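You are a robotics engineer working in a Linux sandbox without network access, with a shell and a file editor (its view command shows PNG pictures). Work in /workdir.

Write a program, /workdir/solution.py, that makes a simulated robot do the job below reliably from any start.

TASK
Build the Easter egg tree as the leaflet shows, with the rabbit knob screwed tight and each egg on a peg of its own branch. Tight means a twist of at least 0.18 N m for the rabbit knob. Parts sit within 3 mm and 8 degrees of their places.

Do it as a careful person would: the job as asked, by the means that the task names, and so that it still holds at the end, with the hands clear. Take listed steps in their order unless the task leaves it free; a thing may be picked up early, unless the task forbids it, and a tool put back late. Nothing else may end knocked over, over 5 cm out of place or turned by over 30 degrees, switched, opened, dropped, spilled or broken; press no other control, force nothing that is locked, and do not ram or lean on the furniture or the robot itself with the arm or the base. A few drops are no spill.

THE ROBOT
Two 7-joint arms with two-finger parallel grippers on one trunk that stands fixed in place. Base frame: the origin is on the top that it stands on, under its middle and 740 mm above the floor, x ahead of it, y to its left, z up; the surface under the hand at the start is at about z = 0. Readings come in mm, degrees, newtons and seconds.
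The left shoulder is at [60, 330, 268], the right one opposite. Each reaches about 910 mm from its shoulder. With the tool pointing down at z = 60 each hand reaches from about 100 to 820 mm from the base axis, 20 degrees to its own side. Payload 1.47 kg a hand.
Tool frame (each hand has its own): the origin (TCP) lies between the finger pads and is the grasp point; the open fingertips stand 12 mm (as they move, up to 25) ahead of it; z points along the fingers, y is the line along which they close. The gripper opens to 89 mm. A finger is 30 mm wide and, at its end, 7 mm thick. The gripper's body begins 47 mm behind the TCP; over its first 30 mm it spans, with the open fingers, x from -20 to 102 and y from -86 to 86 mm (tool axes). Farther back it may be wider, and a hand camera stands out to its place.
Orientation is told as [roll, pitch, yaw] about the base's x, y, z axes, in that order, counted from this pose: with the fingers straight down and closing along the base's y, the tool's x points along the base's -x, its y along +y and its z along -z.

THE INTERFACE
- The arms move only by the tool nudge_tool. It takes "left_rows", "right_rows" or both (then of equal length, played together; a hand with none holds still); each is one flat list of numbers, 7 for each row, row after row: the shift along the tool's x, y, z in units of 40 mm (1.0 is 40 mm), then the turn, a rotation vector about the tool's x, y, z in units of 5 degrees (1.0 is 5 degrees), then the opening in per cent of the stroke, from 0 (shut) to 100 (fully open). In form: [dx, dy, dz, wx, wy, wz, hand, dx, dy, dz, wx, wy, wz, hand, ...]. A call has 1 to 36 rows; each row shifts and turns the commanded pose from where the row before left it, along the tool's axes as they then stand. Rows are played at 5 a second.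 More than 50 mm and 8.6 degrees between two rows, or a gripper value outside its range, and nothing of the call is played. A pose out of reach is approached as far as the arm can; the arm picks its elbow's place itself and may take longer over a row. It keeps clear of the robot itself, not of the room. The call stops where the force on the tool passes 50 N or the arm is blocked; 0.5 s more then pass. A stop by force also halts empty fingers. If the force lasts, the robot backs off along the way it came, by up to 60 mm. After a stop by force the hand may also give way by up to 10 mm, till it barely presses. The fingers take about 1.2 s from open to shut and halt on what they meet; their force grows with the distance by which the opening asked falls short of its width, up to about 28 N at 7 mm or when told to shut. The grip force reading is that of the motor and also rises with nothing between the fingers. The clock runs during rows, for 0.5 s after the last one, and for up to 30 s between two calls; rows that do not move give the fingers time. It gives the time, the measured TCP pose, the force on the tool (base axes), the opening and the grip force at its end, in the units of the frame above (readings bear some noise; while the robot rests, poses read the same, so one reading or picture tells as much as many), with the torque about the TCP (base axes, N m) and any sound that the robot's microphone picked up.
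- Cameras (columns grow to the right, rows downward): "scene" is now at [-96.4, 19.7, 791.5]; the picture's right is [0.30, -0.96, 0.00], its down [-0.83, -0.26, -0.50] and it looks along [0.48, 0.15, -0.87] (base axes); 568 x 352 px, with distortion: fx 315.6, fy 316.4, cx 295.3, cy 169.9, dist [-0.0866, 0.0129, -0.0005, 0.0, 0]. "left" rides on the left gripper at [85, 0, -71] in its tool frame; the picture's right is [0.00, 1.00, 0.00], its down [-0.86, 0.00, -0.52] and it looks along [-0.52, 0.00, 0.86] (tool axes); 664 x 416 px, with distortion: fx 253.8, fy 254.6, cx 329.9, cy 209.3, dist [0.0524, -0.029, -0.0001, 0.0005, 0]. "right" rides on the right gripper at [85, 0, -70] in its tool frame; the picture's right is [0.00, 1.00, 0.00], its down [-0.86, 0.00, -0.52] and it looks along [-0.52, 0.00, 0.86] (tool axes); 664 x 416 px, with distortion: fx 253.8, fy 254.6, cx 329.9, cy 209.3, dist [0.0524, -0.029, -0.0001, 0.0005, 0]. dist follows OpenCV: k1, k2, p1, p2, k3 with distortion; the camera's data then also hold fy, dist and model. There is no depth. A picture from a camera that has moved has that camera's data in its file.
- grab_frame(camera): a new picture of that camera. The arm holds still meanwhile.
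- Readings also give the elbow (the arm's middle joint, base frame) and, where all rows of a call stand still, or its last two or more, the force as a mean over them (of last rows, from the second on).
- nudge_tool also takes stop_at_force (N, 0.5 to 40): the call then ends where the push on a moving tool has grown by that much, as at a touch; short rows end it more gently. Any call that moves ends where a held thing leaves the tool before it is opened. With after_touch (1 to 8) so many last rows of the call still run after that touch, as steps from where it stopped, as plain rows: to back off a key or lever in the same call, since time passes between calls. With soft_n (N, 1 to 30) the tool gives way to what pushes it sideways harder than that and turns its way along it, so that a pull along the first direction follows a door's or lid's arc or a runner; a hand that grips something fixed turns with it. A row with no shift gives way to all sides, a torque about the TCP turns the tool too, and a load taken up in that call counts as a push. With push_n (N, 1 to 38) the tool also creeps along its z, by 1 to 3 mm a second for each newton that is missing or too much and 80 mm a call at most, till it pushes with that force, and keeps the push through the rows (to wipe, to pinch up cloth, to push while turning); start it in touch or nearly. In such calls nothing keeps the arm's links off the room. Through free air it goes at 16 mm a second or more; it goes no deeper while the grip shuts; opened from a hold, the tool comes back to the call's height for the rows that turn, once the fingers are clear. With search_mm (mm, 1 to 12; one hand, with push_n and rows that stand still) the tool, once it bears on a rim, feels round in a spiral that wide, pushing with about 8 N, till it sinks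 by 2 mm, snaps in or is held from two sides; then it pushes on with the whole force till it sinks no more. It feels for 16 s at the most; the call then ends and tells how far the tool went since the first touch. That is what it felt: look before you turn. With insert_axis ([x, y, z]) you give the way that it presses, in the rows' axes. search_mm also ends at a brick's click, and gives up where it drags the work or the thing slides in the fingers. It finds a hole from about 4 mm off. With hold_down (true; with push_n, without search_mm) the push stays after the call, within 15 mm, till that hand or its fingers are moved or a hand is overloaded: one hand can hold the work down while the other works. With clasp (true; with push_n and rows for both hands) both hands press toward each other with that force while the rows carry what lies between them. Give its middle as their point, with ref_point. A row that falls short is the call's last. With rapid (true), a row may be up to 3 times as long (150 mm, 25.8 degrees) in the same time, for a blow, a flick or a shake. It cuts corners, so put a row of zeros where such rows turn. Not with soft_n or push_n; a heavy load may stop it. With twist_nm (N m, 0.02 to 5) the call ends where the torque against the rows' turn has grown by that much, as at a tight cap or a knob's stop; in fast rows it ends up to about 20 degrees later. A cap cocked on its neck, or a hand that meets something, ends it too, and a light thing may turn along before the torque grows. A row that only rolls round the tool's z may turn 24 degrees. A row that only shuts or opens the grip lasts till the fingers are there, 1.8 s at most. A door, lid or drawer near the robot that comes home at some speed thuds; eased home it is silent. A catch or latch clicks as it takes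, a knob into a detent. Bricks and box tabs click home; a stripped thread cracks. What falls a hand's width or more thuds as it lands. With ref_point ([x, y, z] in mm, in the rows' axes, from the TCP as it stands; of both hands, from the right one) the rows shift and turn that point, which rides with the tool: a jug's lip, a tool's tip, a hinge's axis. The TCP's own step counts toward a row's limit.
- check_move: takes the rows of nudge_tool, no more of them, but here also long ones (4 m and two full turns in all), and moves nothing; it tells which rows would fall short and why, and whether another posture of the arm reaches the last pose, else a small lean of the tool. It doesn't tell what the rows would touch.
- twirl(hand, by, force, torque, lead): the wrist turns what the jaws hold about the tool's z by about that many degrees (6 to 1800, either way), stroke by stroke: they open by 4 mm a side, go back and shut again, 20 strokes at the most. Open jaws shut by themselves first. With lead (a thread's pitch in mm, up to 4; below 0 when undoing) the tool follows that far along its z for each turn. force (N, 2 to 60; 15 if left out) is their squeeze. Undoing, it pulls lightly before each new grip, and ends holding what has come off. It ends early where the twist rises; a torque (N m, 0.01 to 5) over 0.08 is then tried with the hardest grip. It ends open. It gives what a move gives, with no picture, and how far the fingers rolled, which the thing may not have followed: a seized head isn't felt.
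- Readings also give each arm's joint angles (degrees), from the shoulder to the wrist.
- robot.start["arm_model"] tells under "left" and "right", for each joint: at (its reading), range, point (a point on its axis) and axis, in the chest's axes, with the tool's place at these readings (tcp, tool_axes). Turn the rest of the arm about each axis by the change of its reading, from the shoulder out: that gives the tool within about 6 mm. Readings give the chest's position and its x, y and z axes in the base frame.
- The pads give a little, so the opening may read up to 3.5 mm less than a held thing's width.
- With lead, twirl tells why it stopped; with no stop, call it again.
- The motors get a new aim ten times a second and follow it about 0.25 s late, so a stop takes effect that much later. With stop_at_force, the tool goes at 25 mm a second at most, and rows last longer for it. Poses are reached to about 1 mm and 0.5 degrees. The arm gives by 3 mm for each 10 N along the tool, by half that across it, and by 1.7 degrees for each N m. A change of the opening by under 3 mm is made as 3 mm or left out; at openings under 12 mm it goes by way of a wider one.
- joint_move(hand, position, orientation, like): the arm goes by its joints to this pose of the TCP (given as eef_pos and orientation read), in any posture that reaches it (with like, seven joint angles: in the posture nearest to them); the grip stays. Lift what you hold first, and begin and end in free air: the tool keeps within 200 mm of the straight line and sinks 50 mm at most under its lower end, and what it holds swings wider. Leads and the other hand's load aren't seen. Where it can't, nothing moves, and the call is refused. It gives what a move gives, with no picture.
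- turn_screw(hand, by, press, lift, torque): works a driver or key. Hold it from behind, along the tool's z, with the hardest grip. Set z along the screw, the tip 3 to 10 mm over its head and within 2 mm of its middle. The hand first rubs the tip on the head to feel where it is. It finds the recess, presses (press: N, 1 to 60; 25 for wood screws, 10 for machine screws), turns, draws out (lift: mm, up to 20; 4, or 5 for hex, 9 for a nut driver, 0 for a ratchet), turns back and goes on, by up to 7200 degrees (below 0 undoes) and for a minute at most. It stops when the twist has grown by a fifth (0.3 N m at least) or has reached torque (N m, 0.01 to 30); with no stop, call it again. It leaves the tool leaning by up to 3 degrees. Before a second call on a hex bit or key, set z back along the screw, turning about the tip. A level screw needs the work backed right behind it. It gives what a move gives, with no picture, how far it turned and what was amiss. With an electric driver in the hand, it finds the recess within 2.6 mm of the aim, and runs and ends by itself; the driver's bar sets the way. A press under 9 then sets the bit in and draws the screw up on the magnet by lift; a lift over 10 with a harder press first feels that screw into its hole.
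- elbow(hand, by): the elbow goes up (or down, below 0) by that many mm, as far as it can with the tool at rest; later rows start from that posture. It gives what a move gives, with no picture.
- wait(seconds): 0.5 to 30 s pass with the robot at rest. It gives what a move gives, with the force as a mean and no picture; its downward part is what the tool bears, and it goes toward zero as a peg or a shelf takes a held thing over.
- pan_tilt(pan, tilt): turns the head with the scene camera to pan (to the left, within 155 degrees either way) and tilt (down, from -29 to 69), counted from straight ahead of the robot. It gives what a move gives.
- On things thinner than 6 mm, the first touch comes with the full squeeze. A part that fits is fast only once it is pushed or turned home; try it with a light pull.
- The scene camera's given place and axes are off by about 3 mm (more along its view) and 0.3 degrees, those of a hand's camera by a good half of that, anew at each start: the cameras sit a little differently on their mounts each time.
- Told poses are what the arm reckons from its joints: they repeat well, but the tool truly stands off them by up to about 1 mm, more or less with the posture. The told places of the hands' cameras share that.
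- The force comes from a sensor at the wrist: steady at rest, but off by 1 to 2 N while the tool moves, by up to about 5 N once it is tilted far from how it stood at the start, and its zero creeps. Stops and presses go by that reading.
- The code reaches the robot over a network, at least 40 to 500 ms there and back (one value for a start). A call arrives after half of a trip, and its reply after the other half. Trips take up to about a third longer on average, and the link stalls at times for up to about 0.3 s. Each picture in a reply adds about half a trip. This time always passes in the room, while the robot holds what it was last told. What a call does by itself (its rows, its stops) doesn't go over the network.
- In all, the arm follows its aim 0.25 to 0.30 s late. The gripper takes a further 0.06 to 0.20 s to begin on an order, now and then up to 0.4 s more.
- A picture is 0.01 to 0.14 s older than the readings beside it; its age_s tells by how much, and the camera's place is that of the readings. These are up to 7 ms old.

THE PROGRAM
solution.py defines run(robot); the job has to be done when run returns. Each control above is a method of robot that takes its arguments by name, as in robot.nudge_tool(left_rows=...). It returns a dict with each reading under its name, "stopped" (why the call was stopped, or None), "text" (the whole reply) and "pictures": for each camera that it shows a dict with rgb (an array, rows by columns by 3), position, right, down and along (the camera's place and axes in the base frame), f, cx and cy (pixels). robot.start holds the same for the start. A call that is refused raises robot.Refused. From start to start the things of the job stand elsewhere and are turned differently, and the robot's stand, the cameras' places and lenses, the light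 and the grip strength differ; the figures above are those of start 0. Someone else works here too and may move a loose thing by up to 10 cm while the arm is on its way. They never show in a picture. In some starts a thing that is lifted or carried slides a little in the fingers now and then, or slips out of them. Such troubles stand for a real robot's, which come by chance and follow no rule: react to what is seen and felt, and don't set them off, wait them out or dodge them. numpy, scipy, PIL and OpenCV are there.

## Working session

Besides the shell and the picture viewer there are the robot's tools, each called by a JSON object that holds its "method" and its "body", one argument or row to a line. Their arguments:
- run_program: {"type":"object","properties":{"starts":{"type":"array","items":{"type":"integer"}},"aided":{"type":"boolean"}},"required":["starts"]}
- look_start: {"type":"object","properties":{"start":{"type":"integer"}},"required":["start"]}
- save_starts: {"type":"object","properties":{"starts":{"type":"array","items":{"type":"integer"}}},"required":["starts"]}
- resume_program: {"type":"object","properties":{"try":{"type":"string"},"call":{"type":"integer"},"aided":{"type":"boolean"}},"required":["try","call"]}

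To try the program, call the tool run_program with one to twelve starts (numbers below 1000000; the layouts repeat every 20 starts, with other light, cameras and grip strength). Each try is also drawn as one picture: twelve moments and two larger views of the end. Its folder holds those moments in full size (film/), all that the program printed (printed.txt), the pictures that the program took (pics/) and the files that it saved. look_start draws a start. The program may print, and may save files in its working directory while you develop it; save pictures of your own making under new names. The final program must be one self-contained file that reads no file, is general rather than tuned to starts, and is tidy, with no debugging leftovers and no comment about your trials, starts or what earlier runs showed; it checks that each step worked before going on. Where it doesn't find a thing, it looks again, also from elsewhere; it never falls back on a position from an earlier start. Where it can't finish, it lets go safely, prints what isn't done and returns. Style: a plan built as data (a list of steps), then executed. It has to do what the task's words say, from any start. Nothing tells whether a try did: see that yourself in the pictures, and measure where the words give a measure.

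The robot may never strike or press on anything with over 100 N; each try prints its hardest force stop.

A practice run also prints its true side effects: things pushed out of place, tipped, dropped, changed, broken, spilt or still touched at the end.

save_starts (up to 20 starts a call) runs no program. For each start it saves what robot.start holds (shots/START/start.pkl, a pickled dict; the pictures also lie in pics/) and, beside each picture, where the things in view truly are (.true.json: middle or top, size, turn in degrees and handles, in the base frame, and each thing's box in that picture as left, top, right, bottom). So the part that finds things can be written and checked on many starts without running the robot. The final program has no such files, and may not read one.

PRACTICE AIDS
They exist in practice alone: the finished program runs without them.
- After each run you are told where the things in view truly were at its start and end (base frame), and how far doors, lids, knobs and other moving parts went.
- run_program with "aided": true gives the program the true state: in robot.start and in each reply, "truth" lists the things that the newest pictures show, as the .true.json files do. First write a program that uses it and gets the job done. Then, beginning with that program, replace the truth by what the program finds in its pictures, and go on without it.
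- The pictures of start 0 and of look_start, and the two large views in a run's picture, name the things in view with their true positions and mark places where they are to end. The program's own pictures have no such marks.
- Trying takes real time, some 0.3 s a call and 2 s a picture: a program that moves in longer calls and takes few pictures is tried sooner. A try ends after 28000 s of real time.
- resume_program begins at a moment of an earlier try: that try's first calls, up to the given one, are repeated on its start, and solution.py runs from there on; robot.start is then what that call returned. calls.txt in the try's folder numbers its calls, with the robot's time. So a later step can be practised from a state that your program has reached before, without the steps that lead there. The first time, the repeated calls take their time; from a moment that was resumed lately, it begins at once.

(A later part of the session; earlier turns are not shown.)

```bash
cd /workdir/dev; cat p3_view.py p4_hand.py
```

```text
# ---------------------------------------------------------------- pictures

# Colours as (log red/green, log blue/green), counted from the table's colour.
TONES = {"table": (0.0, 0.0), "white": (-0.165, 0.09), "wood": (0.0, -0.16), "green": (-0.37, -0.17),
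         "pink": (0.27, 0.29), "blue": (-0.56, 0.39), "yellow": (-0.05, -0.78), "purple": (0.06, 0.59)}


class View:
    """A picture with its camera's pose, and the boxes that may hide things in it."""

    def __init__(self, picture, correction=np.eye(4), table_tone=None):
        self.told = pose(picture["position"], nearest_rotation([picture[k] for k in ("right", "down", "along")]).T)
        self.camera = self.told @ correction
        self.focal = np.array([picture["f"], picture.get("fy", picture["f"])], float)
        self.centre = np.array([picture["cx"], picture["cy"]], float)
        self.lens = np.array(picture.get("dist", np.zeros(5)), float)
        self.rgb = np.asarray(picture["rgb"], np.float32)
        self.smooth = cv2.GaussianBlur(self.rgb, (0, 0), 0.6)
        logs = np.log(cv2.GaussianBlur(self.rgb, (0, 0), 0.9) + 4)
        self.chroma = logs[..., [0, 2]] - logs[..., [1]]
        self.light = logs[..., 1]
        self.size = np.array(self.rgb.shape[1::-1])
        self.table_tone = table_tone
        self.screens = []
        self.tool = None
        self.maps = {}

    @property
    def eye(self):
        return self.camera[:3, 3]

    def seen_from(self, frame):
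        """The same view, with all poses counted from that frame."""
        other = copy.copy(self)
        other.camera = inverse(frame) @ self.camera
        other.screens = moved_boxes(inverse(frame), self.screens)
        return other

    def local(self, points):
        return (np.asarray(points, float) - self.eye) @ self.camera[:3, :3]

    def pixels_per_mm(self, point):
        return self.focal[0] / np.linalg.norm(point - self.eye)

    def project(self, points):
        c = self.local(points)
        x, y = np.moveaxis(c[..., :2] / np.maximum(c[..., 2:], 1e-3), -1, 0)
        k1, k2, p1, p2, k3 = self.lens
        r2 = np.minimum(x * x + y * y, 3.0)
        gain = 1 + r2 * (k1 + r2 * (k2 + r2 * k3))
        bent = np.stack([x * gain + 2 * p1 * x * y + p2 * (r2 + 2 * x * x),
                         y * gain + p1 * (r2 + 2 * y * y) + 2 * p2 * x * y], -1)
        return bent * self.focal + self.centre

    def rays(self, pixels):
        plain = ((np.asarray(pixels, float) - self.centre) / self.focal).reshape(-1, 1, 2)
        straight = cv2.undistortPoints(plain, np.eye(3), self.lens).reshape(-1, 2)
        return unit(np.c_[straight, np.ones(len(straight))] @ self.camera[:3, :3].T)

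    def on_level(self, pixels, height):
        """Where the rays through these pixels meet a level plane."""
        rays = self.rays(pixels)
        return self.eye + rays * (height - self.eye[2]) / np.minimum(rays[:, 2:], -1e-3)

    def shows(self, points, boxes=(), margin=3):
        """Which of the points lie in the picture with no box before them."""
        pixels = self.project(points)
        clear = ((pixels >= margin) & (pixels <= self.size - 1 - margin)).all(1) & (self.local(points)[:, 2] > 15)
        boxes = [*self.screens, *boxes]
        if boxes and clear.any():
            clear[clear] = ~crosses(points[clear], self.eye, boxes)
        return clear

    def tone(self, name):
        """How surely each pixel has that colour, from 0 to 1."""
        if not self.maps:
            self.maps.update(classify(self.chroma - self.table_tone, self.light))
        return self.maps[name]

    def sample(self, image, pixels, mode=cv2.INTER_LINEAR):
        pixels = pixels.astype(np.float32)
        grid = pixels if pixels.ndim == 3 else pixels[None]
        values = cv2.remap(image, grid[..., 0], grid[..., 1], mode, borderMode=cv2.BORDER_REPLICATE)
        return values if pixels.ndim == 3 else values[0]


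def classify(chroma, light):
    """Soft maps of the colours. Each colour may be paler or deeper than its entry in TONES."""
    white = np.array(TONES["white"], np.float32)
    offset = (chroma - white).astype(np.float32)
    misses = {}
    for name, tone in TONES.items():
        axis = np.array(tone, np.float32) - white
        if name == "white":
            misses[name] = np.linalg.norm(offset, axis=-1)
            continue
        share = np.clip(offset @ axis / (axis @ axis), *{"table": (0.55, 1.4), "wood": (0.75, 1.7)}.get(name, (0.65, 1.8)))
        misses[name] = np.linalg.norm(offset - share[..., None] * axis, axis=-1)
    least = np.min(list(misses.values()), axis=0)
    odds = {name: np.exp((least - miss) / 0.012) for name, miss in misses.items()}
    scale = np.clip((light - 2.9) / 0.4, 0, 1) / sum(odds.values())
    return {name: (value * scale).astype(np.float32) for name, value in odds.items()}


def crosses(points, eye, boxes):
    """Whether the line from each point to the eye runs through any of the boxes."""
    frames = np.array([middle for middle, _ in boxes])
    halves = np.array([half for _, half in boxes])[:, None]
    start = (points - frames[:, None, :3, 3]) @ frames[:, :3, :3]
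    way = (eye - frames[:, None, :3, 3]) @ frames[:, :3, :3] - start
    way = np.where(np.abs(way) < 1e-6, 1e-6, way)
    a, b = (-halves - start) / way, (halves - start) / way
    enter = np.maximum(np.minimum(a, b).max(-1), 0)
    leave = np.minimum(np.maximum(a, b).min(-1), 1)
    return ((leave - enter) * np.linalg.norm(way, axis=-1) > 0.5).any(0)


# ---------------------------------------------------------------- fitting a shape to its edges

Match = namedtuple("Match", "view points pixels normals weights reach")
Fit = namedtuple("Fit", "pose support count spread")


def outline(view, points):
    """Points some three pixels apart on the outline of a convex piece, with its outward normals."""
    local = view.local(points)
    ahead = local[:, 2] > 15
    if ahead.sum() < 3:
        return np.zeros((0, 3)), np.zeros((0, 2))
    points, local = points[ahead], local[ahead]
    hull = cv2.convexHull((1000 * local[:, :2] / local[:, 2:]).astype(np.float32), returnPoints=False).ravel()
    hull = np.r_[hull, hull[0]]
    run = np.r_[0, np.cumsum(np.linalg.norm(np.diff(unit(local[hull]), axis=0), axis=1))]
    marks = np.arange(0.5, max(8, run[-1] * view.focal[0] / 3), 1.0)
    marks *= run[-1] / (marks[-1] + 0.5)
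    side = np.clip(np.searchsorted(run, marks) - 1, 0, len(hull) - 2)
    a, b = points[hull[side]], points[hull[side + 1]]
    on_line = a + (b - a) * ((marks - run[side]) / np.maximum(run[side + 1] - run[side], 1e-9))[:, None]
    along = unit(view.project(on_line + 0.01 * (b - a)) - view.project(on_line))
    return on_line, np.c_[along[:, 1], -along[:, 0]]


def colour_edges(view, pixels, normals, image, reach, inward):
    """Along each normal, the place where the colour ends."""
    steps = np.arange(-min(reach, inward), reach + 0.1, 0.5)
    profile = view.sample(image, pixels[:, None] + steps[:, None] * normals[:, None]) - 0.5
    total = np.cumsum(profile, axis=1)
    best = total.argmax(1)
    inside = total.max(1) - np.minimum(total.min(1, where=np.arange(len(steps)) <= best[:, None], initial=0), 0)
    outside = total.max(1) - total[:, -1]
    return steps[best] + 0.25, np.clip(np.maximum(np.minimum(inside, 2 * outside + 0.3), 0.3 * outside / len(steps)), 0, 1)


def sharp_edges(view, pixels, normals, reach):
    """Along each normal, the nearest strong change of colour, to a fraction of a pixel."""
    steps = np.arange(-reach - 1, reach + 1.1, 0.5)
    line = pixels[:, None] + steps[:, None] * normals[:, None]
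    across = (normals[:, ::-1] * (1, -1))[:, None]
    profile = sum(view.sample(view.smooth, line + k * across, cv2.INTER_CUBIC) for k in (-1, 0, 1)) / 3
    slope = np.linalg.norm(profile[:, 2:] - profile[:, :-2], axis=-1)
    before, here, after = slope[:, :-2], slope[:, 1:-1], slope[:, 2:]
    places = steps[2:-2]
    merit = np.where((here >= before) & (here > after), here, 0) * np.exp(-0.5 * (places / reach) ** 2)
    pick = np.arange(len(pixels)), merit.argmax(1)
    fine = 0.25 * (before[pick] - after[pick]) / np.minimum(before[pick] - 2 * here[pick] + after[pick], -1e-6)
    return places[pick[1]] + np.clip(fine, -0.25, 0.25), np.clip((merit[pick] - 3) / 12, 0, 1)


def visible_outline(view, T, piece, boxes):
    """The visible points of a piece's outline, their normals, and their share of the whole outline."""
    points, normals = outline(view, apply(T, piece.points))
    keep = view.shows(points, boxes) if len(points) else np.zeros(0, bool)
    return points[keep], normals[keep], keep.sum() / max(len(keep), 1)


def match_piece(view, T, piece, boxes, reach, by_colour):
    """The edges within `reach` mm of a piece's outline."""
    points, normals, share = visible_outline(view, T, piece, boxes)
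    if not share:
        return None
    pixels, scale = view.project(points), view.pixels_per_mm(points.mean(0))
    reach = float(np.clip(round(2 * reach * scale) / 2, 1.5, 25))
    if by_colour:
        offsets, weights = colour_edges(view, pixels, normals, view.tone(piece.tone), reach, max(2, piece.depth * scale))
    else:
        offsets, weights = sharp_edges(view, pixels, normals, reach)
    return Match(view, apply(inverse(T), points), pixels + offsets[:, None] * normals, normals, weights, reach)


def settle(T, start, matches, sigma, pivot):
    """Moves pose T onto the matched edges; sigma is how far it may stray from start (3 shifts, 3 turns)."""
    weights = np.concatenate([m.weights for m in matches])
    scale = np.concatenate([np.full(len(m.weights), max(0.35, m.reach / 4)) for m in matches])
    for _ in range(4):
        middle = apply(T, pivot)
        rows, misses = [], []
        for m in matches:
            points = apply(T, m.points)
            local = m.view.local(points)
            pull = m.normals * m.view.focal / local[:, 2:]
            pull = np.c_[pull, -(pull * local[:, :2]).sum(1) / local[:, 2]] @ m.view.camera[:3, :3].T
            rows.append(np.c_[pull, np.radians(np.cross(points - middle, pull))])
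            misses.append(((m.pixels - m.view.project(points)) * m.normals).sum(1))
        rows, misses = np.concatenate(rows) * sigma, np.concatenate(misses)
        trust = weights / (1 + (misses / scale) ** 2) / (2 * scale) ** 2
        strayed = np.r_[middle - apply(start, pivot), turn_between(start, T)] / np.maximum(sigma, 1e-3)
        spread = np.linalg.inv(rows.T @ (rows * trust[:, None]) + np.eye(6))
        step = sigma * (spread @ (rows.T @ (trust * misses) - strayed * (sigma > 0)))
        T = pose(middle + step[:3], turn(step[3:])) @ pose(-middle) @ T
    support = float(np.mean((weights > 0.15) & (np.abs(misses) < 0.9)))
    return Fit(T, support, len(misses), sigma * np.sqrt(np.diag(spread)))


def fit(T, shape, views, sigma, other_boxes=(), reach=10.0):
    """The pose within about `reach` mm of T at which the shape's outlines lie on the edges in the views."""
    start, result = T, Fit(T, 0.0, 0, np.full(6, np.inf))
    stages = [(r, True) for r in (20, 10, 4) if r <= reach] + [(2.5, False), (1.2, False), (0.6, False)]
    for stage, by_colour in stages:
        boxes = [*other_boxes, *moved_boxes(result.pose, [(middle, half - 0.8) for middle, half in shape.boxes])]
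        matches = [match_piece(view, result.pose, piece, boxes, stage, by_colour) for view in views
                   for piece in shape.pieces if (piece.tone if by_colour else piece.sharp)]
        matches = [m for m in matches if m is not None]
        if matches:
            result = settle(result.pose, start, matches, np.asarray(sigma, float), (0, 0, shape.middle))
    return result


def colour_match(view, T, shape, other_boxes=()):
    """How much more of the shape's colour lies just inside its outline than outside, and the share in view."""
    points, normals, share = visible_outline(view, T, shape.pieces[0], other_boxes)
    if not share:
        return 0.0, 0.0
    pixels, step = view.project(points), normals * (1.2 + 2.5 * view.pixels_per_mm(points.mean(0)))
    image = view.tone(shape.tone)
    return float(np.mean(view.sample(image, pixels - step) - view.sample(image, pixels + step))), share


# ---------------------------------------------------------------- the gripper

FULL_OPENING = 88.8


def fingertip(opening):
    """How far the fingertips stand ahead of the TCP; they swing on 55 mm links."""
    return 12 + 55 * (math.sqrt(1 - (0.645 - (FULL_OPENING - opening) / 110) ** 2) - 0.764)


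def finger_boxes(opening, margin=0.0):
    """Fingers and their links, in the tool's frame."""
    half, tip = opening / 2, fingertip(opening)
    spans = [((-15, half, tip - 40), (15, half + 7, tip)), ((-12, half, tip - 42), (12, half + 12.5, tip - 8)),
             ((-13, min(half - 3, 14), -50), (13, half + 16, tip - 36 - 0.09 * opening)),
             ((-8, half, -62 - 0.25 * opening), (8, min(half + 50, 87), tip - 50 - 0.05 * opening))]
    boxes = [box(np.multiply(low, (1, side, 1)), np.multiply(high, (1, side, 1)))
             for low, high in spans for side in (-1, 1)]
    return [(middle, half_size + margin) for middle, half_size in boxes]


BODY_BOXES = [box((-21, -52, -62), (21, 52, -47)), box((-26, -52, -90), (26, 52, -62)),
              box((-38, -50, -190), (38, 50, -90)), box((-57, -16, -113), (-30, 16, -79))]
CAMERA_BOXES = [(pose((93, 0, -82), turn((0, -31, 0))), np.array([14.0, 15.0, 13.0])),
                (pose((60, 0, -104), turn((0, -31, 0))), np.array([30.0, 6.0, 6.0]))]

# Straight edges of the fully open finger that stand out against the room, as the hand's camera sees them.
FINGER_EDGES = [((-13.74, 44.4, -12.0), (-13.74, 44.4, 9.0)), ((-12.0, 44.4, 10.53), (11.0, 44.4, 10.53)),
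                ((15.62, 52.02, 10.5), (15.62, 52.02, 5.0)), ((15.62, 46.7, 10.53), (15.62, 50.0, 10.53)),
                ((15.62, 52.75, -2.0), (15.62, 52.75, -20.0))]


def match_fingers(view, T, opening, reach):
    """The dark-to-light steps near the edges of the open fingers, with the tool at pose T."""
    points, normals = [], []
    for side, (a, b) in itertools.product((-1, 1), FINGER_EDGES):
        line = (np.linspace(a, b, 4 + int(math.dist(a, b) / 2)) + (0, (opening - FULL_OPENING) / 2, 0)) * (1, side, 1)
        ends = view.project(apply(T, [line[0], line[-1], (0, 47 * side, 2)]))
        normal = unit(ends[1] - ends[0])[::-1] * (1, -1)
        points.append(line)
        normals.append(np.tile(normal * np.sign(normal @ (ends[0] - ends[2])), (len(line), 1)))
    points, normals = np.concatenate(points), np.concatenate(normals)
    pixels = view.project(apply(T, points))
    if reach > 3:
        dark = np.median(view.sample(view.light, view.project(apply(T, [(x, y, 0) for x in (-6, 0, 6) for y in (-44, 44)]))))
        offsets, weights = colour_edges(view, pixels, normals, np.clip((dark + 0.75 - view.light) / 0.6, 0, 1), reach, 9)
    else:
        offsets, weights = sharp_edges(view, pixels, normals, reach)
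    return Match(view, points, pixels + offsets[:, None] * normals, normals, weights, reach)


def calibrate(view, tool, opening):
    """The step from the told pose of a hand's camera to its true one, found from the open fingers."""
    sigma = np.array([1.3, 1.3, 1.3, 0.12, 0.12, 0.12])
    found, pivot = Fit(tool, 0.0, 0, None), apply(inverse(tool), view.eye)
    for reach in (12, 8, 5, 2.5, 1.5, 1.5):
        found = settle(found.pose, tool, [match_fingers(view, found.pose, opening, reach)], sigma, pivot)
    return inverse(view.told) @ tool @ inverse(found.pose) @ view.camera, found
```

```bash
cd /workdir/dev; cat p5_arm.py p6_find.py
```

```text
# ---------------------------------------------------------------- the arms' geometry

def tool_pose(position, facing, lean=0.0):
    """The tool with its camera toward the heading `facing`; a lean above 0 tips the hand toward the camera."""
    return pose(position, turn((0, 0, facing)) @ turn((0, lean, 0)) * (1, -1, -1))


def facing_of(T):
    return heading(T[:3, 1]) + 90


def lean_of(T):
    return math.degrees(math.atan2(-T[2, 0], -T[2, 2]))


class Chain:
    """The joints of one arm. The methods take many postures at once, as rows of angles."""

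    def __init__(self, model, chest):
        self.points = apply(chest, model["point"])
        self.axes = unit(np.array(model["axis"]) @ chest[:3, :3].T)
        self.rest = np.array(model["at"])
        self.rest_tool = chest @ pose(model["tcp"], nearest_rotation(model["tool_axes"]).T)
        self.low, self.high = np.array(model["range"]).T
        self.shoulder, self.sense = self.points[0], np.sign(self.axes[0, 2])
        self.twists = np.zeros((7, 4, 4))
        self.twists[:, :3, :3] = np.cross(np.eye(3), self.axes[:, None])
        self.twists[:, :3, 3] = np.cross(self.points, self.axes)

    def forward(self, joints):
        """The tool's pose, and a point on each joint's axis with its direction."""
        a = np.radians(joints - self.rest).T[..., None, None]
        twists = self.twists[:, None]
        steps = np.eye(4) + np.sin(a) * twists + (1 - np.cos(a)) * (twists @ twists)
        links = np.stack(list(itertools.accumulate(steps, np.matmul)), 1)
        points = (links[..., :3, :3] @ self.points[..., None])[..., 0] + links[..., :3, 3]
        return links[:, -1] @ self.rest_tool, points, (links[..., :3, :3] @ self.axes[..., None])[..., 0]

    def toward(self, joints, targets, rounds):
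        """The postures that reach the targets by the least turning of joints, and whether they do."""
        for _ in range(rounds):
            tool, points, axes = self.forward(joints)
            jacobian = np.concatenate([np.cross(axes, tool[:, None, :3, 3] - points) / 1000, axes], -1)
            swing = Rotation.from_matrix(targets[:, :3, :3] @ tool[:, :3, :3].swapaxes(1, 2)).as_rotvec()
            miss = np.c_[(targets[:, :3, 3] - tool[:, :3, 3]) / 1000, swing]
            pull = np.linalg.solve(jacobian.swapaxes(1, 2) @ jacobian + 1e-5 * np.eye(6), miss[..., None])
            step = np.degrees(jacobian @ pull)[..., 0]
            joints = joints + step * np.minimum(1, 25 / (np.abs(step).max(1, keepdims=True) + 1e-9))
        return joints, np.abs(step).max(1) < 1.5

    def plain(self, targets, swivel=0.0):
        """The postures at the targets with the elbow up, or swung aside by `swivel`."""
        seeds = []
        for T in targets:
            azimuth = self.polar(shifted(T, -200 * T[:3, 2]))[1]
            roll = wrapped(facing_of(T) - azimuth)
            seeds.append([self.sense * azimuth - swivel, 0, swivel, 120, 0, 60, -self.sense * roll])
        return self.toward(np.array(seeds), np.array(targets), 14)

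    def follow(self, joints, path):
        """The postures that the arm passes on a path, or None if it cannot keep to it."""
        postures = [np.asarray(joints, float)]
        for T in path:
            joints, reached = self.toward(postures[-1][None], T[None], 2)
            if not reached[0] or self.slack(joints)[0] < 0 or np.abs(joints[0] - postures[-1]).max() > 22:
                return None
            postures.append(joints[0])
        return np.array(postures)

    def slack(self, joints):
        """How many degrees are left before a joint comes near its stop or the arm near full stretch."""
        return np.minimum(np.minimum(joints - self.low, self.high - joints).min(-1) - 5, joints[..., 3] - 32)

    def polar(self, T):
        """A tool pose as distance and azimuth from the shoulder, height, facing from that azimuth, and lean."""
        offset = T[:2, 3] - self.shoulder[:2]
        return np.array([np.linalg.norm(offset), heading(offset), T[2, 3], wrapped(facing_of(T) - heading(offset)),
                         lean_of(T)])

    def from_polar(self, distance, azimuth, height, roll, lean):
        position = apply(spun(azimuth, (*self.shoulder[:2], 0)), (distance, 0, height))
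        return tool_pose(position, azimuth + roll, lean)

    def path(self, waypoints, stride=36.0):
        """Poses through the waypoints, a stride apart at most, that swing round the shoulder."""
        poses = []
        for a, b in itertools.pairwise(waypoints):
            start, end = self.polar(a), self.polar(b)
            change = end - start
            if abs(change[3]) > 330:
                change[3] = wrapped(change[3])
            length = math.hypot(change[0], change[2], math.radians(change[1]) * max(start[0], end[0]))
            count = math.ceil(max(length, 4.6 * math.hypot(change[1] + change[3], change[4])) / stride)
            poses += [self.from_polar(*(start + change * k / count)) for k in range(1, count)] + [b]
        return poses

    def balls(self, joints):
        """Balls that cover the links from the upper arm to the wrist."""
        _, points, _ = self.forward(joints)
        spans = [(0, 2, 0.5, 72), (0, 2, 0.8, 72), (2, 3, 0.5, 92), (3, 4, 0.25, 72), (3, 4, 0.5, 64), (3, 4, 0.75, 60),
                 (4, 5, 0, 62)]
        balls = [np.c_[points[:, a] + share * (points[:, b] - points[:, a]), np.full(len(points), radius)]
                 for a, b, share, radius in spans]
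        tool = self.forward(joints)[0]
        balls += [np.c_[tool[:, :3, 3] - back * tool[:, :3, 2], np.full(len(points), 46)] for back in (190, 245)]
        return np.stack(balls, 1)

    def base_balls(self, shoulder_radius):
        """Balls that cover the arm's foot and column."""
        rim = lathe([(52, 4)], self.shoulder[:2])[::2]
        column = [(*self.shoulder[:2], z, 50) for z in range(30, 200, 25)]
        return np.r_[np.c_[rim, np.full(len(rim), 13)], column, [(*self.shoulder, shoulder_radius)]]


def hand_boxes(opening):
    return [*finger_boxes(opening), *BODY_BOXES, *CAMERA_BOXES]


class Obstacles:
    """What a hand has to keep clear of: balls, large boxes and the table."""

    def __init__(self, balls, boxes):
        self.balls, self.boxes = np.concatenate(balls), boxes

    def gaps(self, tools, boxes):
        """For each box riding on the tool, its least distance from anything over these poses."""
        tools, points = np.array(tools), corners(boxes)
        local = (self.balls[:, :3] - tools[:, None, :3, 3]) @ tools[:, :3, :3]
        radii = np.broadcast_to(self.balls[:, 3], local.shape[:2])
        outside = np.maximum(points.min((0, 1)) - local, local - points.max((0, 1))).max(-1)
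        near = outside - radii < 30
        gaps = (box_gaps(local[near], boxes) - radii[near]).min(1, initial=30)
        points = points[:, None] @ tools[:, :3, :3].swapaxes(1, 2) + tools[:, None, :3, 3]
        return np.minimum(gaps, np.minimum(box_gaps(points, self.boxes).min(0), points[..., 2] + 1).min((1, 2)))

    def arm_gap(self, chain, postures):
        """For each posture, the least distance of the arm's links from anything but its own base."""
        links = chain.balls(postures)
        others = self.balls[np.linalg.norm(self.balls[:, :2] - chain.shoulder[:2], axis=1) > 60]
        apart = cdist(links[..., :3].reshape(-1, 3), others[:, :3]) - others[:, 3]
        gaps = np.minimum(apart.min(1).reshape(links.shape[:2]), box_gaps(links[..., :3], self.boxes).min(0))
        return (np.minimum(gaps, links[..., 2]) - links[..., 3]).min(1)


# ---------------------------------------------------------------- finding things

LEAFLET_WIDTH, LEAFLET_LENGTH, LEAFLET_LEAN = 420.0, 305.0, 30.0
# The leaflet stands in the middle of the table's far side; these are counted from its foot.
TABLE_LOW, TABLE_HIGH, WALL = np.array([-587.0, -620.0]), np.array([213.0, 620.0]), 228.0
MAST_BOXES = [box((-52, -52, 0), (52, 52, 110)), box((-120, -28, 110), (30, 28, 390))]

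Sighting = namedtuple("Sighting", "thing support contrast share")


def find_leaflet(views):
    """The place on the table of the middle of the leaflet's lower edge: a bright sheet on a darker ground."""
    half, slope = LEAFLET_WIDTH / 2, turn((0, LEAFLET_LEAN, 0))
    rim = [((0, y, 6), -Z) for y in np.linspace(-half + 10, half - 10, 16)]
    rim += [((0, side * half, z), side * Y) for side in (-1, 1) for z in np.linspace(15, 130, 8)]
    places = np.array([(x, y, 0.0) for x in range(400, 700, 5) for y in range(-250, 400, 5)])
    score = np.zeros(len(places))
    for view in views:
        inner, outer = (view.project(places[:, None] + np.array([p + step * n for p, n in rim]) @ slope.T)
                        for step in (-5, 8))
        seen = ((inner > 0) & (inner < view.size - 1)).all(-1)
        step = view.sample(view.light, inner) - view.sample(view.light, outer)
        score += ((np.clip(step, -0.2, 0.6) - 0.1) * seen).sum(1)
    return places[score.argmax()] if score.max() > 6 else None


def table_tone(view):
    grid = np.array([(x, y, 0.0) for x in np.linspace(130, 480, 16) for y in np.linspace(-430, 430, 36)])
    return np.median(view.sample(view.chroma, view.project(grid[view.shows(grid)])), axis=0)


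def lying(shape, position, direction):
    """The pose of a round part that lies on its side at a position on the ground, its top toward a heading."""
    middle = np.add(position, (0, 0, shape.width / 2))
    return spun(direction, middle) @ pose(axes=turn((0, 90, 0))) @ pose((0, 0, -shape.middle))


def guesses(view, shape, pixels, ground):
    """Poses of the shape that a patch of its colour may stand for, the likeliest first."""
    spots = view.on_level(pixels, ground + shape.middle)[:, :2]
    centre, sides, direction = cv2.minAreaRect(spots.astype(np.float32))
    if shape.spins is not ALL_ROUND:
        length = 2 * shape.boxes[0][1][0]
        fits = -25 < max(sides) - length < 30 and min(sides) > 0.6 * shape.width
        return [spun(direction + 90 * (sides[1] > sides[0]), (*centre, ground))] if fits else []
    if max(sides) > 150 or min(sides) < 0.45 * shape.width:
        return []
    centre = np.r_[view.on_level(pixels.mean(0, keepdims=True), ground + shape.middle)[0, :2], ground]
    axis = heading(np.linalg.eigh(np.cov(spots.T))[1][:, 1])
    on_side = [lying(shape, centre, axis + k) for k in (0, 180, 90, 270)]
    return [*on_side, pose(centre)] if shape.family == "knob" else [pose(centre), *on_side]


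def measure(thing, view, other_boxes, reach=10.0):
    """Fits a thing that rests on level ground to one view."""
    shape = thing.shape
    spin = 0 if thing.upright and shape.spins is ALL_ROUND else 8 if thing.upright else 25
    sigma = np.array([reach, reach, 0, 0, 0, spin], float)
    found = fit(thing.pose, shape, [view], sigma, other_boxes, reach)
    seen = Thing(thing.kind, found.pose, float(np.sum((view.eye - thing.middle) ** 2) / view.eye[2]))
    return Sighting(seen, found.support, *colour_match(view, found.pose, shape, other_boxes))


def whole_branch(view, branch, other_boxes):
    """Whether the view shows both ends of the branch, and the hole half way between them."""
    half = BRANCH_LENGTHS[branch.kind] / 2
    beyond = apply(branch.pose, [(x, 0, BRANCH_THICKNESS) for x in (-half - 9, half + 9)])
    hole, *wood = view.sample(view.light, view.project(apply(branch.pose, [(x, 0, BRANCH_THICKNESS) for x in (0, -15, 15)])))
    return view.shows(beyond, other_boxes).all() and hole < min(wood) - 0.12


def covers(view, thing, pixels):
    """Which of the pixels lie on the thing as the view shows it."""
    hull = cv2.convexHull(view.project(corners(thing.boxes).reshape(-1, 3)).astype(np.float32))
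    return np.array([cv2.pointPolygonTest(hull, (float(u), float(v)), True) > -1.5 for u, v in pixels])


def patches(view, tone):
    """The patches of one colour as arrays of pixels, the largest first."""
    mask = cv2.morphologyEx((view.tone(tone) > 0.5).astype(np.uint8), cv2.MORPH_OPEN, np.ones((3, 3), np.uint8))
    if tone in EGG_COLOURS:
        mask = cv2.morphologyEx(mask, cv2.MORPH_CLOSE, np.ones((7, 7), np.uint8))
    count, labels, stats, _ = cv2.connectedComponentsWithStats(mask, connectivity=4)
    for label in sorted(range(1, count), key=lambda k: -stats[k, cv2.CC_STAT_AREA]):
        area = stats[label, cv2.CC_STAT_AREA]
        if area >= 25:
            yield np.argwhere(labels == label)[::1 + area // 600, ::-1].astype(float), area


def identify(view, tone, pixels, ground, other_boxes):
    """The part that explains a patch of colour best, if any does."""
    best, best_score = None, 0.0
    for kind, shape in SHAPES.items():
        for T in guesses(view, shape, pixels, ground) if shape.tone == tone else ():
            seen = measure(Thing(kind, T), view, other_boxes)
            if seen.support < 0.45 or seen.contrast < 0.45 or seen.share < (0.6 if shape.spins is ALL_ROUND else 0.8):
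                continue
            if shape.family == "branch" and not whole_branch(view, seen.thing, other_boxes):
                continue
            score = seen.support + seen.contrast + 2 * covers(view, seen.thing, pixels[::4]).mean()
            unusual = best and seen.thing.upright != best.thing.upright and seen.thing.upright == (shape.family == "knob")
            if score > best_score + (0.1 + seen.thing.distance / 1000 if unusual else 0):
                best, best_score = seen, score
            if score > 3.6 and shape.family != "knob":
                return best
    return best


class Table:
    """What is known of the table: the leaflet, the foot, the parts built onto it and the loose parts."""

    def __init__(self, leaflet):
        self.leaflet = leaflet
        half = LEAFLET_WIDTH / 2 + 4
        self.fixtures = [*moved_boxes(pose(leaflet, turn((0, LEAFLET_LEAN, 0))),
                                      [box((-3, -half, -60), (140, half, LEAFLET_LENGTH + 4))]),
                         box((leaflet[0] + WALL, -2000, -100), (leaflet[0] + WALL + 500, 2000, 1500))]
        self.foot, self.built, self.loose = None, [], []

    @property
    def tree(self):
        return [self.foot, *self.built] if self.foot else []

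    def things(self, but=None):
        return [thing for thing in (*self.tree, *self.loose) if thing is not but]

    def boxes(self, but=None):
        return [self.fixtures[0], *(b for thing in self.things(but) for b in thing.boxes)]

    def inset(self, points):
        """How far inside the table's edges the points lie."""
        offset = np.asarray(points)[..., :2] - self.leaflet[:2]
        return np.minimum(offset - TABLE_LOW, TABLE_HIGH - offset).min(-1)

    def move_tree(self, foot):
        """Takes a new measurement of the foot, and the parts built onto it along with it."""
        found = foot.pose if angle(foot.pose[:3, 0], self.foot.pose[:3, 0]) < 90 else foot.pose @ spun(180)
        for thing in self.built:
            thing.pose = found @ inverse(self.foot.pose) @ thing.pose
        self.foot.pose, self.foot.distance = found, foot.distance

    def sightings(self, view, near, radius):
        """The parts that a view shows within a radius of a point, built ones left out."""
        found = []
        for tone in (*EGG_COLOURS, "green", "white", "wood"):
            for pixels, area in patches(view, tone):
                spots = view.on_level(pixels, 18)
                free = (self.inset(spots) > 5) & view.shows(spots, self.fixtures[:1], margin=0)
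                middle = spots[free].mean(0) if free.any() else None
                if (middle is None or np.linalg.norm((middle - near)[:2]) > radius
                        or area * free.mean() < 200 * view.pixels_per_mm(middle) ** 2):
                    continue
                known = [*self.built, *(seen.thing for seen in found)]
                if any(thing.shape.tone == tone and covers(view, thing, pixels[free][::12]).mean() > 0.6
                       for thing in known):
                    continue
                screens = [b for thing in (*known, *self.tree) for b in thing.boxes
                           if thing is not self.foot or area < 4000 * view.pixels_per_mm(middle) ** 2]
                seen = identify(view, tone, pixels[free], 0.0, [self.fixtures[0], *screens])
                if seen:
                    found.append(seen)
        return [seen.thing for seen in found]

    def observe(self, view, near=np.zeros(3), radius=2000.0):
        """Brings the loose parts up to date from a view, and returns those that it shows."""
        shown = []
        for thing in self.sightings(view, near, radius):
            if thing.kind == "foot":
                self.foot = self.foot or thing
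                if thing.distance < self.foot.distance or not alike(self.foot, thing):
                    self.move_tree(thing)
                continue
            same = [old for old in self.loose if old.shape.tone == thing.shape.tone and overlap(old, thing)]
            if same and thing.distance > same[0].distance + 100 and alike(same[0], thing):
                thing = same[0]
            self.loose = [old for old in self.loose if old not in same] + [thing]
            shown.append(thing)
        self.loose = [thing for thing in self.loose if not (self.foot and overlap(thing, self.foot))]
        for thing in [t for t in self.loose if t not in shown and np.linalg.norm((t.middle - near)[:2]) < radius]:
            seen = measure(thing, view, self.boxes(but=thing))
            if seen.share > 0.4 and seen.support > 0.5 and seen.contrast > 0.5:
                if seen.thing.distance < thing.distance + 100:
                    thing.pose, thing.distance = seen.thing.pose, seen.thing.distance
                shown.append(thing)
            elif seen.share > 0.5 and seen.contrast < 0.25:
                self.loose.remove(thing)
        return shown


def overlap(a, b):
    """Whether two measurements put their parts in the same space."""
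    return (cdist(a.balls[:, :3], b.balls[:, :3]) - a.balls[:, 3:] - b.balls[:, 3]).min() < -7


def alike(a, b):
    """Whether two measurements agree, as well as they can from where they were taken."""
    return a.kind == b.kind and np.linalg.norm((a.middle - b.middle)[:2]) < 2 + 0.015 * max(a.distance, b.distance)
```

```bash
cd /workdir/dev; cat p7_robot.py p8_plan.py
```

```text
# ---------------------------------------------------------------- driving an arm

class Trouble(Exception):
    """Something went wrong that calls for a new look and another attempt."""


def nearest_on(path, T):
    """The pose on a path that lies nearest to T."""
    poses = [pose(a[:3, 3] + share * (b[:3, 3] - a[:3, 3]), turn(share * turn_between(a, b)) @ a[:3, :3])
             for a, b in itertools.pairwise(path) for share in np.linspace(0, 1, 9)]
    return min(poses, key=lambda P: np.linalg.norm(np.r_[P[:3, 3] - T[:3, 3], turn_between(P, T)]))


class Hand:
    """One arm with its gripper and camera.

    `tool` is the measured pose and `aim` the commanded one; `load` is the held part, posed in the tool's frame.
    """

    def __init__(self, robot, side):
        start = robot.start
        self.robot, self.side = robot, side
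        self.chain = Chain(start["arm_model"][side], pose(start["chest position"], np.array(start["chest axes"]).T))
        self.read(start)
        self.aim, self.grip, self.load = self.tool, FULL_OPENING, None
        view = View(start["pictures"][side])
        self.mount = inverse(self.tool) @ view.told
        self.correction, _ = calibrate(view, self.tool, self.opening)

    def read(self, reply):
        value = {name: reply[f"{self.side}_{name}"]
                 for name in ("eef_pos", "orientation", "joint angles", "gripper_width", "force")}
        axes = Rotation.from_euler("xyz", value["orientation"], degrees=True).as_matrix() @ DOWN
        self.tool = pose(value["eef_pos"], axes)
        self.joints, self.opening = np.array(value["joint angles"]), value["gripper_width"]
        self.force = np.array(value["force"])

    def call(self, name, **arguments):
        try:
            reply = getattr(self.robot, name)(**arguments)
        except self.robot.Refused as refusal:
            raise Trouble(f"{name} was refused: {refusal}") from None
        self.read(reply)
        return reply

    def rows(self, path):
        rows = []
        for a, b in itertools.pairwise([self.aim, *path]):
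            step = inverse(a) @ b
            rows.append([*step[:3, 3] / 40, *turn_between(np.eye(4), step) / 5, 100 * self.grip / FULL_OPENING])
        return np.array(rows)

    def play(self, path, **options):
        """Plays a path; gives the reason if it was stopped."""
        for k in range(0, len(path), 36):
            part = path[k:k + 36]
            reply = self.call("nudge_tool", **{self.side + "_rows": self.rows(part).ravel().tolist()}, **options)
            if reply["stopped"]:
                self.aim = nearest_on([self.aim, *part], self.tool)
                return reply["stopped"]
            self.aim = part[-1]
        return None

    def travel(self, path):
        """Plays a path through free air and comes to rest at its end."""
        stopped = self.play([*path, path[-1]])
        self.check_load()
        if stopped or np.linalg.norm(self.tool[:3, 3] - path[-1][:3, 3]) > 6:
            raise Trouble(f"the {self.side} hand did not arrive: {stopped or 'out of reach'}")

    def go(self, *waypoints, stride=36.0):
        self.travel(self.chain.path([self.aim, *waypoints], stride))

    def lift(self, height):
        self.go(shifted(self.aim, height * Z), stride=20)

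    def feel(self, legs, force):
        """Moves gently along (pose, stride) legs, making up for the arm's lag; tells whether it touched something."""
        path = [self.aim]
        for goal, stride in legs:
            trimmed = pose(goal[:3, 3] + (self.aim[:3, 3] - self.tool[:3, 3]) * (1, 1, 0),
                           turn(turn_between(self.tool, self.aim)) @ goal[:3, :3])
            path += self.chain.path([path[-1], trimmed], stride)
        stopped = self.play(path[1:], stop_at_force=force)
        self.check_load()
        return stopped is not None

    def in_reach(self, path):
        """Whether the robot itself finds a path clear of its own body and within its joints' ranges."""
        rows = self.rows(path[len(path) % 2 - 1::-2][::-1] if len(path) > 36 else path)[:36]
        return "fall short" not in self.robot.check_move(**{self.side + "_rows": rows.ravel().tolist()})["text"]

    def swing(self, goal, posture):
        """Takes the empty hand by its joints to a pose high above everything."""
        orientation = Rotation.from_matrix(goal[:3, :3] @ DOWN).as_euler("xyz", degrees=True)
        self.call("joint_move", hand=self.side, position=goal[:3, 3].tolist(), orientation=orientation.tolist(),
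                  like=posture.tolist())
        self.aim = self.tool
        if np.linalg.norm(self.tool[:3, 3] - goal[:3, 3]) > 10:
            raise Trouble(f"the {self.side} arm did not swing round")

        self.grip = opening
        self.play([self.aim, self.aim])

    def check_load(self):
        if self.load and self.opening < self.load.shape.width - 9:
            kind, self.load = self.load.kind, None
            raise Trouble(f"the {kind} slipped out of the {self.side} hand")

    def boxes(self):
        return [*hand_boxes(self.opening), *(self.load.boxes if self.load else ())]

    def balls(self):
        """Balls that cover the whole arm."""
        hand = moved_balls(self.tool, np.array([(0, 0, -15, 62), (0, 0, -100, 62), (85, 0, -85, 35)]))
        return np.r_[self.chain.base_balls(125), self.chain.balls(self.joints[None])[0], hand]

    def screens(self, own_camera):
        """Boxes round the arm, where they may hide things from a camera."""
        links = np.r_[self.chain.base_balls(100)[24::2], self.chain.balls(self.joints[None])[0][:-2]]
        hand = [*finger_boxes(self.opening, 1.0), *BODY_BOXES, *([] if own_camera else CAMERA_BOXES)]
        return [box(b[:3] - 0.8 * b[3], b[:3] + 0.8 * b[3]) for b in links] + moved_boxes(self.tool, hand)


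# ---------------------------------------------------------------- choosing grasps and ways

Grasp = namedtuple("Grasp", "pose cost")
Approach = namedtuple("Approach", "cost tool")
Move = namedtuple("Move", "cost hand thing grasp pick place rise gate posture")

FINGER_ROOM = 15.0
SAFE_HEIGHT = 360.0


def grasp(shape, height, bite, lean=0.0, offset=0.0, cost=0.0):
    """A grasp in the part's frame, with the fingertips `bite` past a point at that height and offset."""
    return Grasp(tool_pose((offset, 0, height), 0, lean) @ pose((0, 0, bite - fingertip(shape.width))), cost)


def fitting_grasps(kind):
    """The grasps by which a part can be put on the tree, the best first."""
    shape = SHAPES[kind]
    if shape.family == "branch":
        offsets = [x for x in (0, 20, 42, 58, 76, 88) if x < BRANCH_LENGTHS[kind] / 2 - 18]
        return [grasp(shape, 7, 4.5, offset=x, cost=x / 30) for x in offsets]
    if shape.family == "bead":
        return [grasp(shape, 18, 9), *(grasp(shape, 21, 8, lean, cost=lean / 20) for lean in (35, 41))]
    if shape.family == "egg":
        return [grasp(shape, 20, 8, lean, cost=abs(lean) / 8) for lean in (0, 10, -12, 20, -25, 30)]
    return [grasp(shape, 13, 8)]


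def handling_grasps(thing, stand_up):
    """The grasps by which a part can be moved on the table, or stood up if it lies on its side."""
    shape = thing.shape
    if shape.family == "branch":
        offsets = [x for x in (0, 25, -25, 50, -50, 80, -80) if abs(x) < BRANCH_LENGTHS[thing.kind] / 2 - 18]
        return [grasp(shape, 7, 4.5, offset=x, cost=abs(x) / 30) for x in offsets]
    if thing.upright:
        return [grasp(shape, max(shape.middle, 17), 6, lean, cost=abs(lean) / 10) for lean in (0, -15, 15, -30, 30, -45)]
    if stand_up:
        return [grasp(shape, max(shape.middle, 18), 3, lean, cost=cost)
                for lean, cost in ((-55, 0), (-60, 0.5), (35, 1), (-65, 1.5), (30, 2))]
    return [grasp(shape, shape.middle, 6, lean, cost=abs(abs(lean) - 90) / 10) for lean in (90, -90, 70, -70, 110, -110)]


def crowding(gaps):
    """The cost of the gaps between the hand's boxes and other things."""
    return np.inf if gaps.min() < 2 else float((np.maximum(14 - gaps, 0) ** 2).sum() / 60)


def rising(T, rise):
    return [shifted(T, Z * h) for h in np.linspace(0, rise, 2 + int(rise / 14))]


def pick_rise(thing, tool):
    """How far above its grasp the hand waits, so that the fingertips are well over the part."""
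    top = (thing.balls[:, 2] + thing.balls[:, 3]).max()
    return max(top, 36) + 36 - apply(tool, (0, 0, fingertip(thing.shape.width)))[2]


class Planner:
    """Finds out which hand can take a part where, and by which way."""

    def __init__(self, table, hands):
        self.table, self.hands = table, hands
        self.banned = []

    def obstacles(self, hand=None, but=None):
        """All that is in the way of a hand; with no hand given, only what stands still."""
        balls = [thing.balls for thing in self.table.things(but)] + [h.chain.base_balls(70) for h in self.hands]
        for other in self.hands:
            if hand is not None and other is not hand:
                park, posture = self.parking(other)
                balls += [other.chain.base_balls(125)[-1:], other.chain.balls(posture[None])[0]]
        return Obstacles(balls, [*self.table.fixtures, *MAST_BOXES, box((-200, -45, 390), (-10, 45, 850))])

    @staticmethod
    def parking(hand):
        park = hand.chain.from_polar(300, 75 * np.sign(hand.chain.shoulder[1]), SAFE_HEIGHT + 30, 0, 0)
        return park, hand.chain.plain([park])[0][0]

    def approaches(self, poses, shape, hold, rise, but):
        """For each hand, the tool poses by which it can come straight down on a part at one of these poses."""
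        tools = [T @ spun(spin) @ hold.pose for T in poses for spin in shape.spins]
        tools = [T for T in tools if abs(T[2, 1]) < 0.1 and T[2, 2] < -0.35]
        still, boxes = self.obstacles(but=but), hand_boxes(shape.width + FINGER_ROOM)
        found = [Approach(crowding(still.gaps(rising(T, rise(T)), boxes)), T) for T in tools]
        found = [a for a in found if a.cost < np.inf]
        result = {hand: [] for hand in self.hands}
        for hand in self.hands if found else ():
            postures, reached = hand.chain.plain([a.tool for a in found])
            slack, gap = hand.chain.slack(postures), self.obstacles(hand, but).arm_gap(hand.chain, postures)
            strain = (np.maximum(25 - slack, 0) + np.maximum(25 - gap, 0)) / 8 + np.abs(postures[:, 6]) / 400
            for a, ok, extra in zip(found, reached & (slack > -20) & (gap > -15), strain):
                if ok and not any(h is hand and np.abs(a.tool - T).max() < 6 and angle(a.tool[:3, 0], T[:3, 0]) < 20
                                  for h, T in self.banned):
                    result[hand].append(Approach(a.cost + extra, a.tool))
            result[hand].sort(key=lambda a: a.cost)
        return result

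    def route(self, hand, start, joints, goal, boxes, obstacles):
        """The lowest clear way between two poses as (path, last posture), or None."""
        chain = hand.chain
        needed = min(20, 0.8 * obstacles.gaps([start, goal], boxes).min())
        for level, drawn_in in itertools.product(range(0, 420, 45), (False, True)):
            if 0 < level <= min(start[2, 3], goal[2, 3]):
                continue
            over = []
            for T in (start, goal):
                distance, azimuth, height, roll, lean = chain.polar(T)
                over.append(chain.from_polar(np.clip(distance, 290, 540) if drawn_in else distance, azimuth,
                                             max(height, level), roll, lean))
            waypoints = [start, *over, goal]
            if obstacles.gaps(chain.path(waypoints, 18), boxes).min() >= needed:
                path = chain.path(waypoints)
                postures = chain.follow(joints, path)
                if postures is not None and obstacles.arm_gap(chain, postures).min() > 0:
                    return path, postures[-1]
        return None

    def gate(self, hand, T):
        """The pose high over T from which the hand comes down to it."""
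        distance, azimuth, _, roll, _ = hand.chain.polar(T)
        return hand.chain.from_polar(np.clip(distance, 280, 540), azimuth, SAFE_HEIGHT, roll, 0)

    def rehearse(self, move):
        """Goes through a whole move in thought; gives it with the posture to begin in, or None."""
        hand, chain, shape = move.hand, move.hand.chain, move.thing.shape
        around = self.obstacles(hand, move.thing)
        over_pick = shifted(move.pick, Z * pick_rise(move.thing, move.pick))
        over_place = shifted(move.place, Z * move.rise)
        loaded = [*hand_boxes(shape.width), *moved_boxes(inverse(move.grasp), shape.boxes)]
        gate = self.gate(hand, over_pick)

        def dip(joints, top, bottom):
            postures = chain.follow(joints, chain.path([top, bottom, top]))
            return postures[-1] if postures is not None and around.arm_gap(chain, postures).min() > 0 else None

        for swivel in (0, 40, -40):
            (posture,), (reached,) = chain.plain([gate], swivel)
            way = reached and self.route(hand, gate, posture, over_pick, hand_boxes(shape.width + FINGER_ROOM),
                                         self.obstacles(hand))
            joints = dip(way[1], over_pick, move.pick) if way else None
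            way = joints is not None and self.route(hand, over_pick, joints, over_place, loaded, around)
            if way and dip(way[1], over_place, move.place) is not None:
                return move._replace(gate=gate, posture=posture)
        return None

    def best_move(self, thing, grasps, targets, rise):
        """The easiest move that takes a part to one of the target poses, coming down on it from `rise` above."""
        best = None
        for hold in sorted(grasps, key=lambda g: g.cost):
            if best and best.cost < hold.cost + 1.5:
                break
            places = self.approaches(targets, thing.shape, hold, lambda T: rise, thing)
            if not any(places.values()):
                continue
            picks = self.approaches([thing.pose], thing.shape, hold, lambda T: pick_rise(thing, T), thing)
            moves = [Move(hold.cost + a.cost + b.cost + abs(hand.chain.polar(a.tool)[3] - hand.chain.polar(b.tool)[3]) / 200,
                          hand, thing, hold.pose, a.tool, b.tool, rise, None, None)
                     for hand in self.hands for a in picks[hand][:5] for b in places[hand][:5]]
            moves = sorted((m for m in moves if not best or m.cost < best.cost), key=lambda m: m.cost)
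            best = next(filter(None, map(self.rehearse, moves[:8])), best)
        return best

    def free_spots(self, thing):
        """Roomy places on the table, the handiest first."""
        grid = np.array([(x, y, 0.0) for x in range(130, 520, 25) for y in range(-560, 561, 25)])
        around = self.obstacles(but=thing)
        room = np.minimum((cdist(grid[:, :2], around.balls[:, :2]) - around.balls[:, 3]).min(1),
                          np.minimum(box_gaps(grid + 20 * Z, around.boxes).min(0), self.table.inset(grid) - 40))
        reach = np.array([np.linalg.norm(grid[:, :2] - hand.chain.shoulder[:2], axis=1) for hand in self.hands])
        merit = (np.minimum(room, 110) - np.maximum(np.abs(reach - 420) - 150, 0).sum(0) / 5
                 - np.linalg.norm(grid - thing.middle, axis=1) / 25)
        spots = []
        for k in np.argsort(-merit):
            if room[k] > 35 and all(np.linalg.norm(grid[k] - spot) > 70 for spot in spots):
                spots.append(grid[k])
        return spots[:8]

    def shift_move(self, thing, targets, rise, depth=2):
        """A move on the table after which the part can be fitted, or can be stood up and then fitted."""
        for stand_up in (True,) if thing.upright else (True, False)[:depth]:
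            for spot in self.free_spots(thing):
                if stand_up:
                    turns = range(0, 180, 20) if thing.shape.family == "branch" else (0,)
                    poses = [spun(degrees, spot) for degrees in turns]
                else:
                    poses = [spun(degrees, spot) @ shifted(thing.pose, -thing.middle * (1, 1, 0))
                             for degrees in range(0, 360, 30)]
                around = self.obstacles(but=thing)
                poses = [T for T in poses if around.gaps([shifted(T, 12 * Z)], thing.shape.boxes).min() > 12]
                move = self.best_move(thing, handling_grasps(thing, stand_up), poses, 60)
                if move and self.leads_on(move, targets, rise):
                    return move
        return None

    def leads_on(self, move, targets, rise):
        thing, before = move.thing, move.thing.pose
        thing.pose = move.place @ inverse(move.grasp)
        onward = (self.best_move(thing, fitting_grasps(thing.kind), targets, rise) if thing.upright
                  else self.shift_move(thing, targets, rise, 1))
        thing.pose = before
        return onward is not None
```

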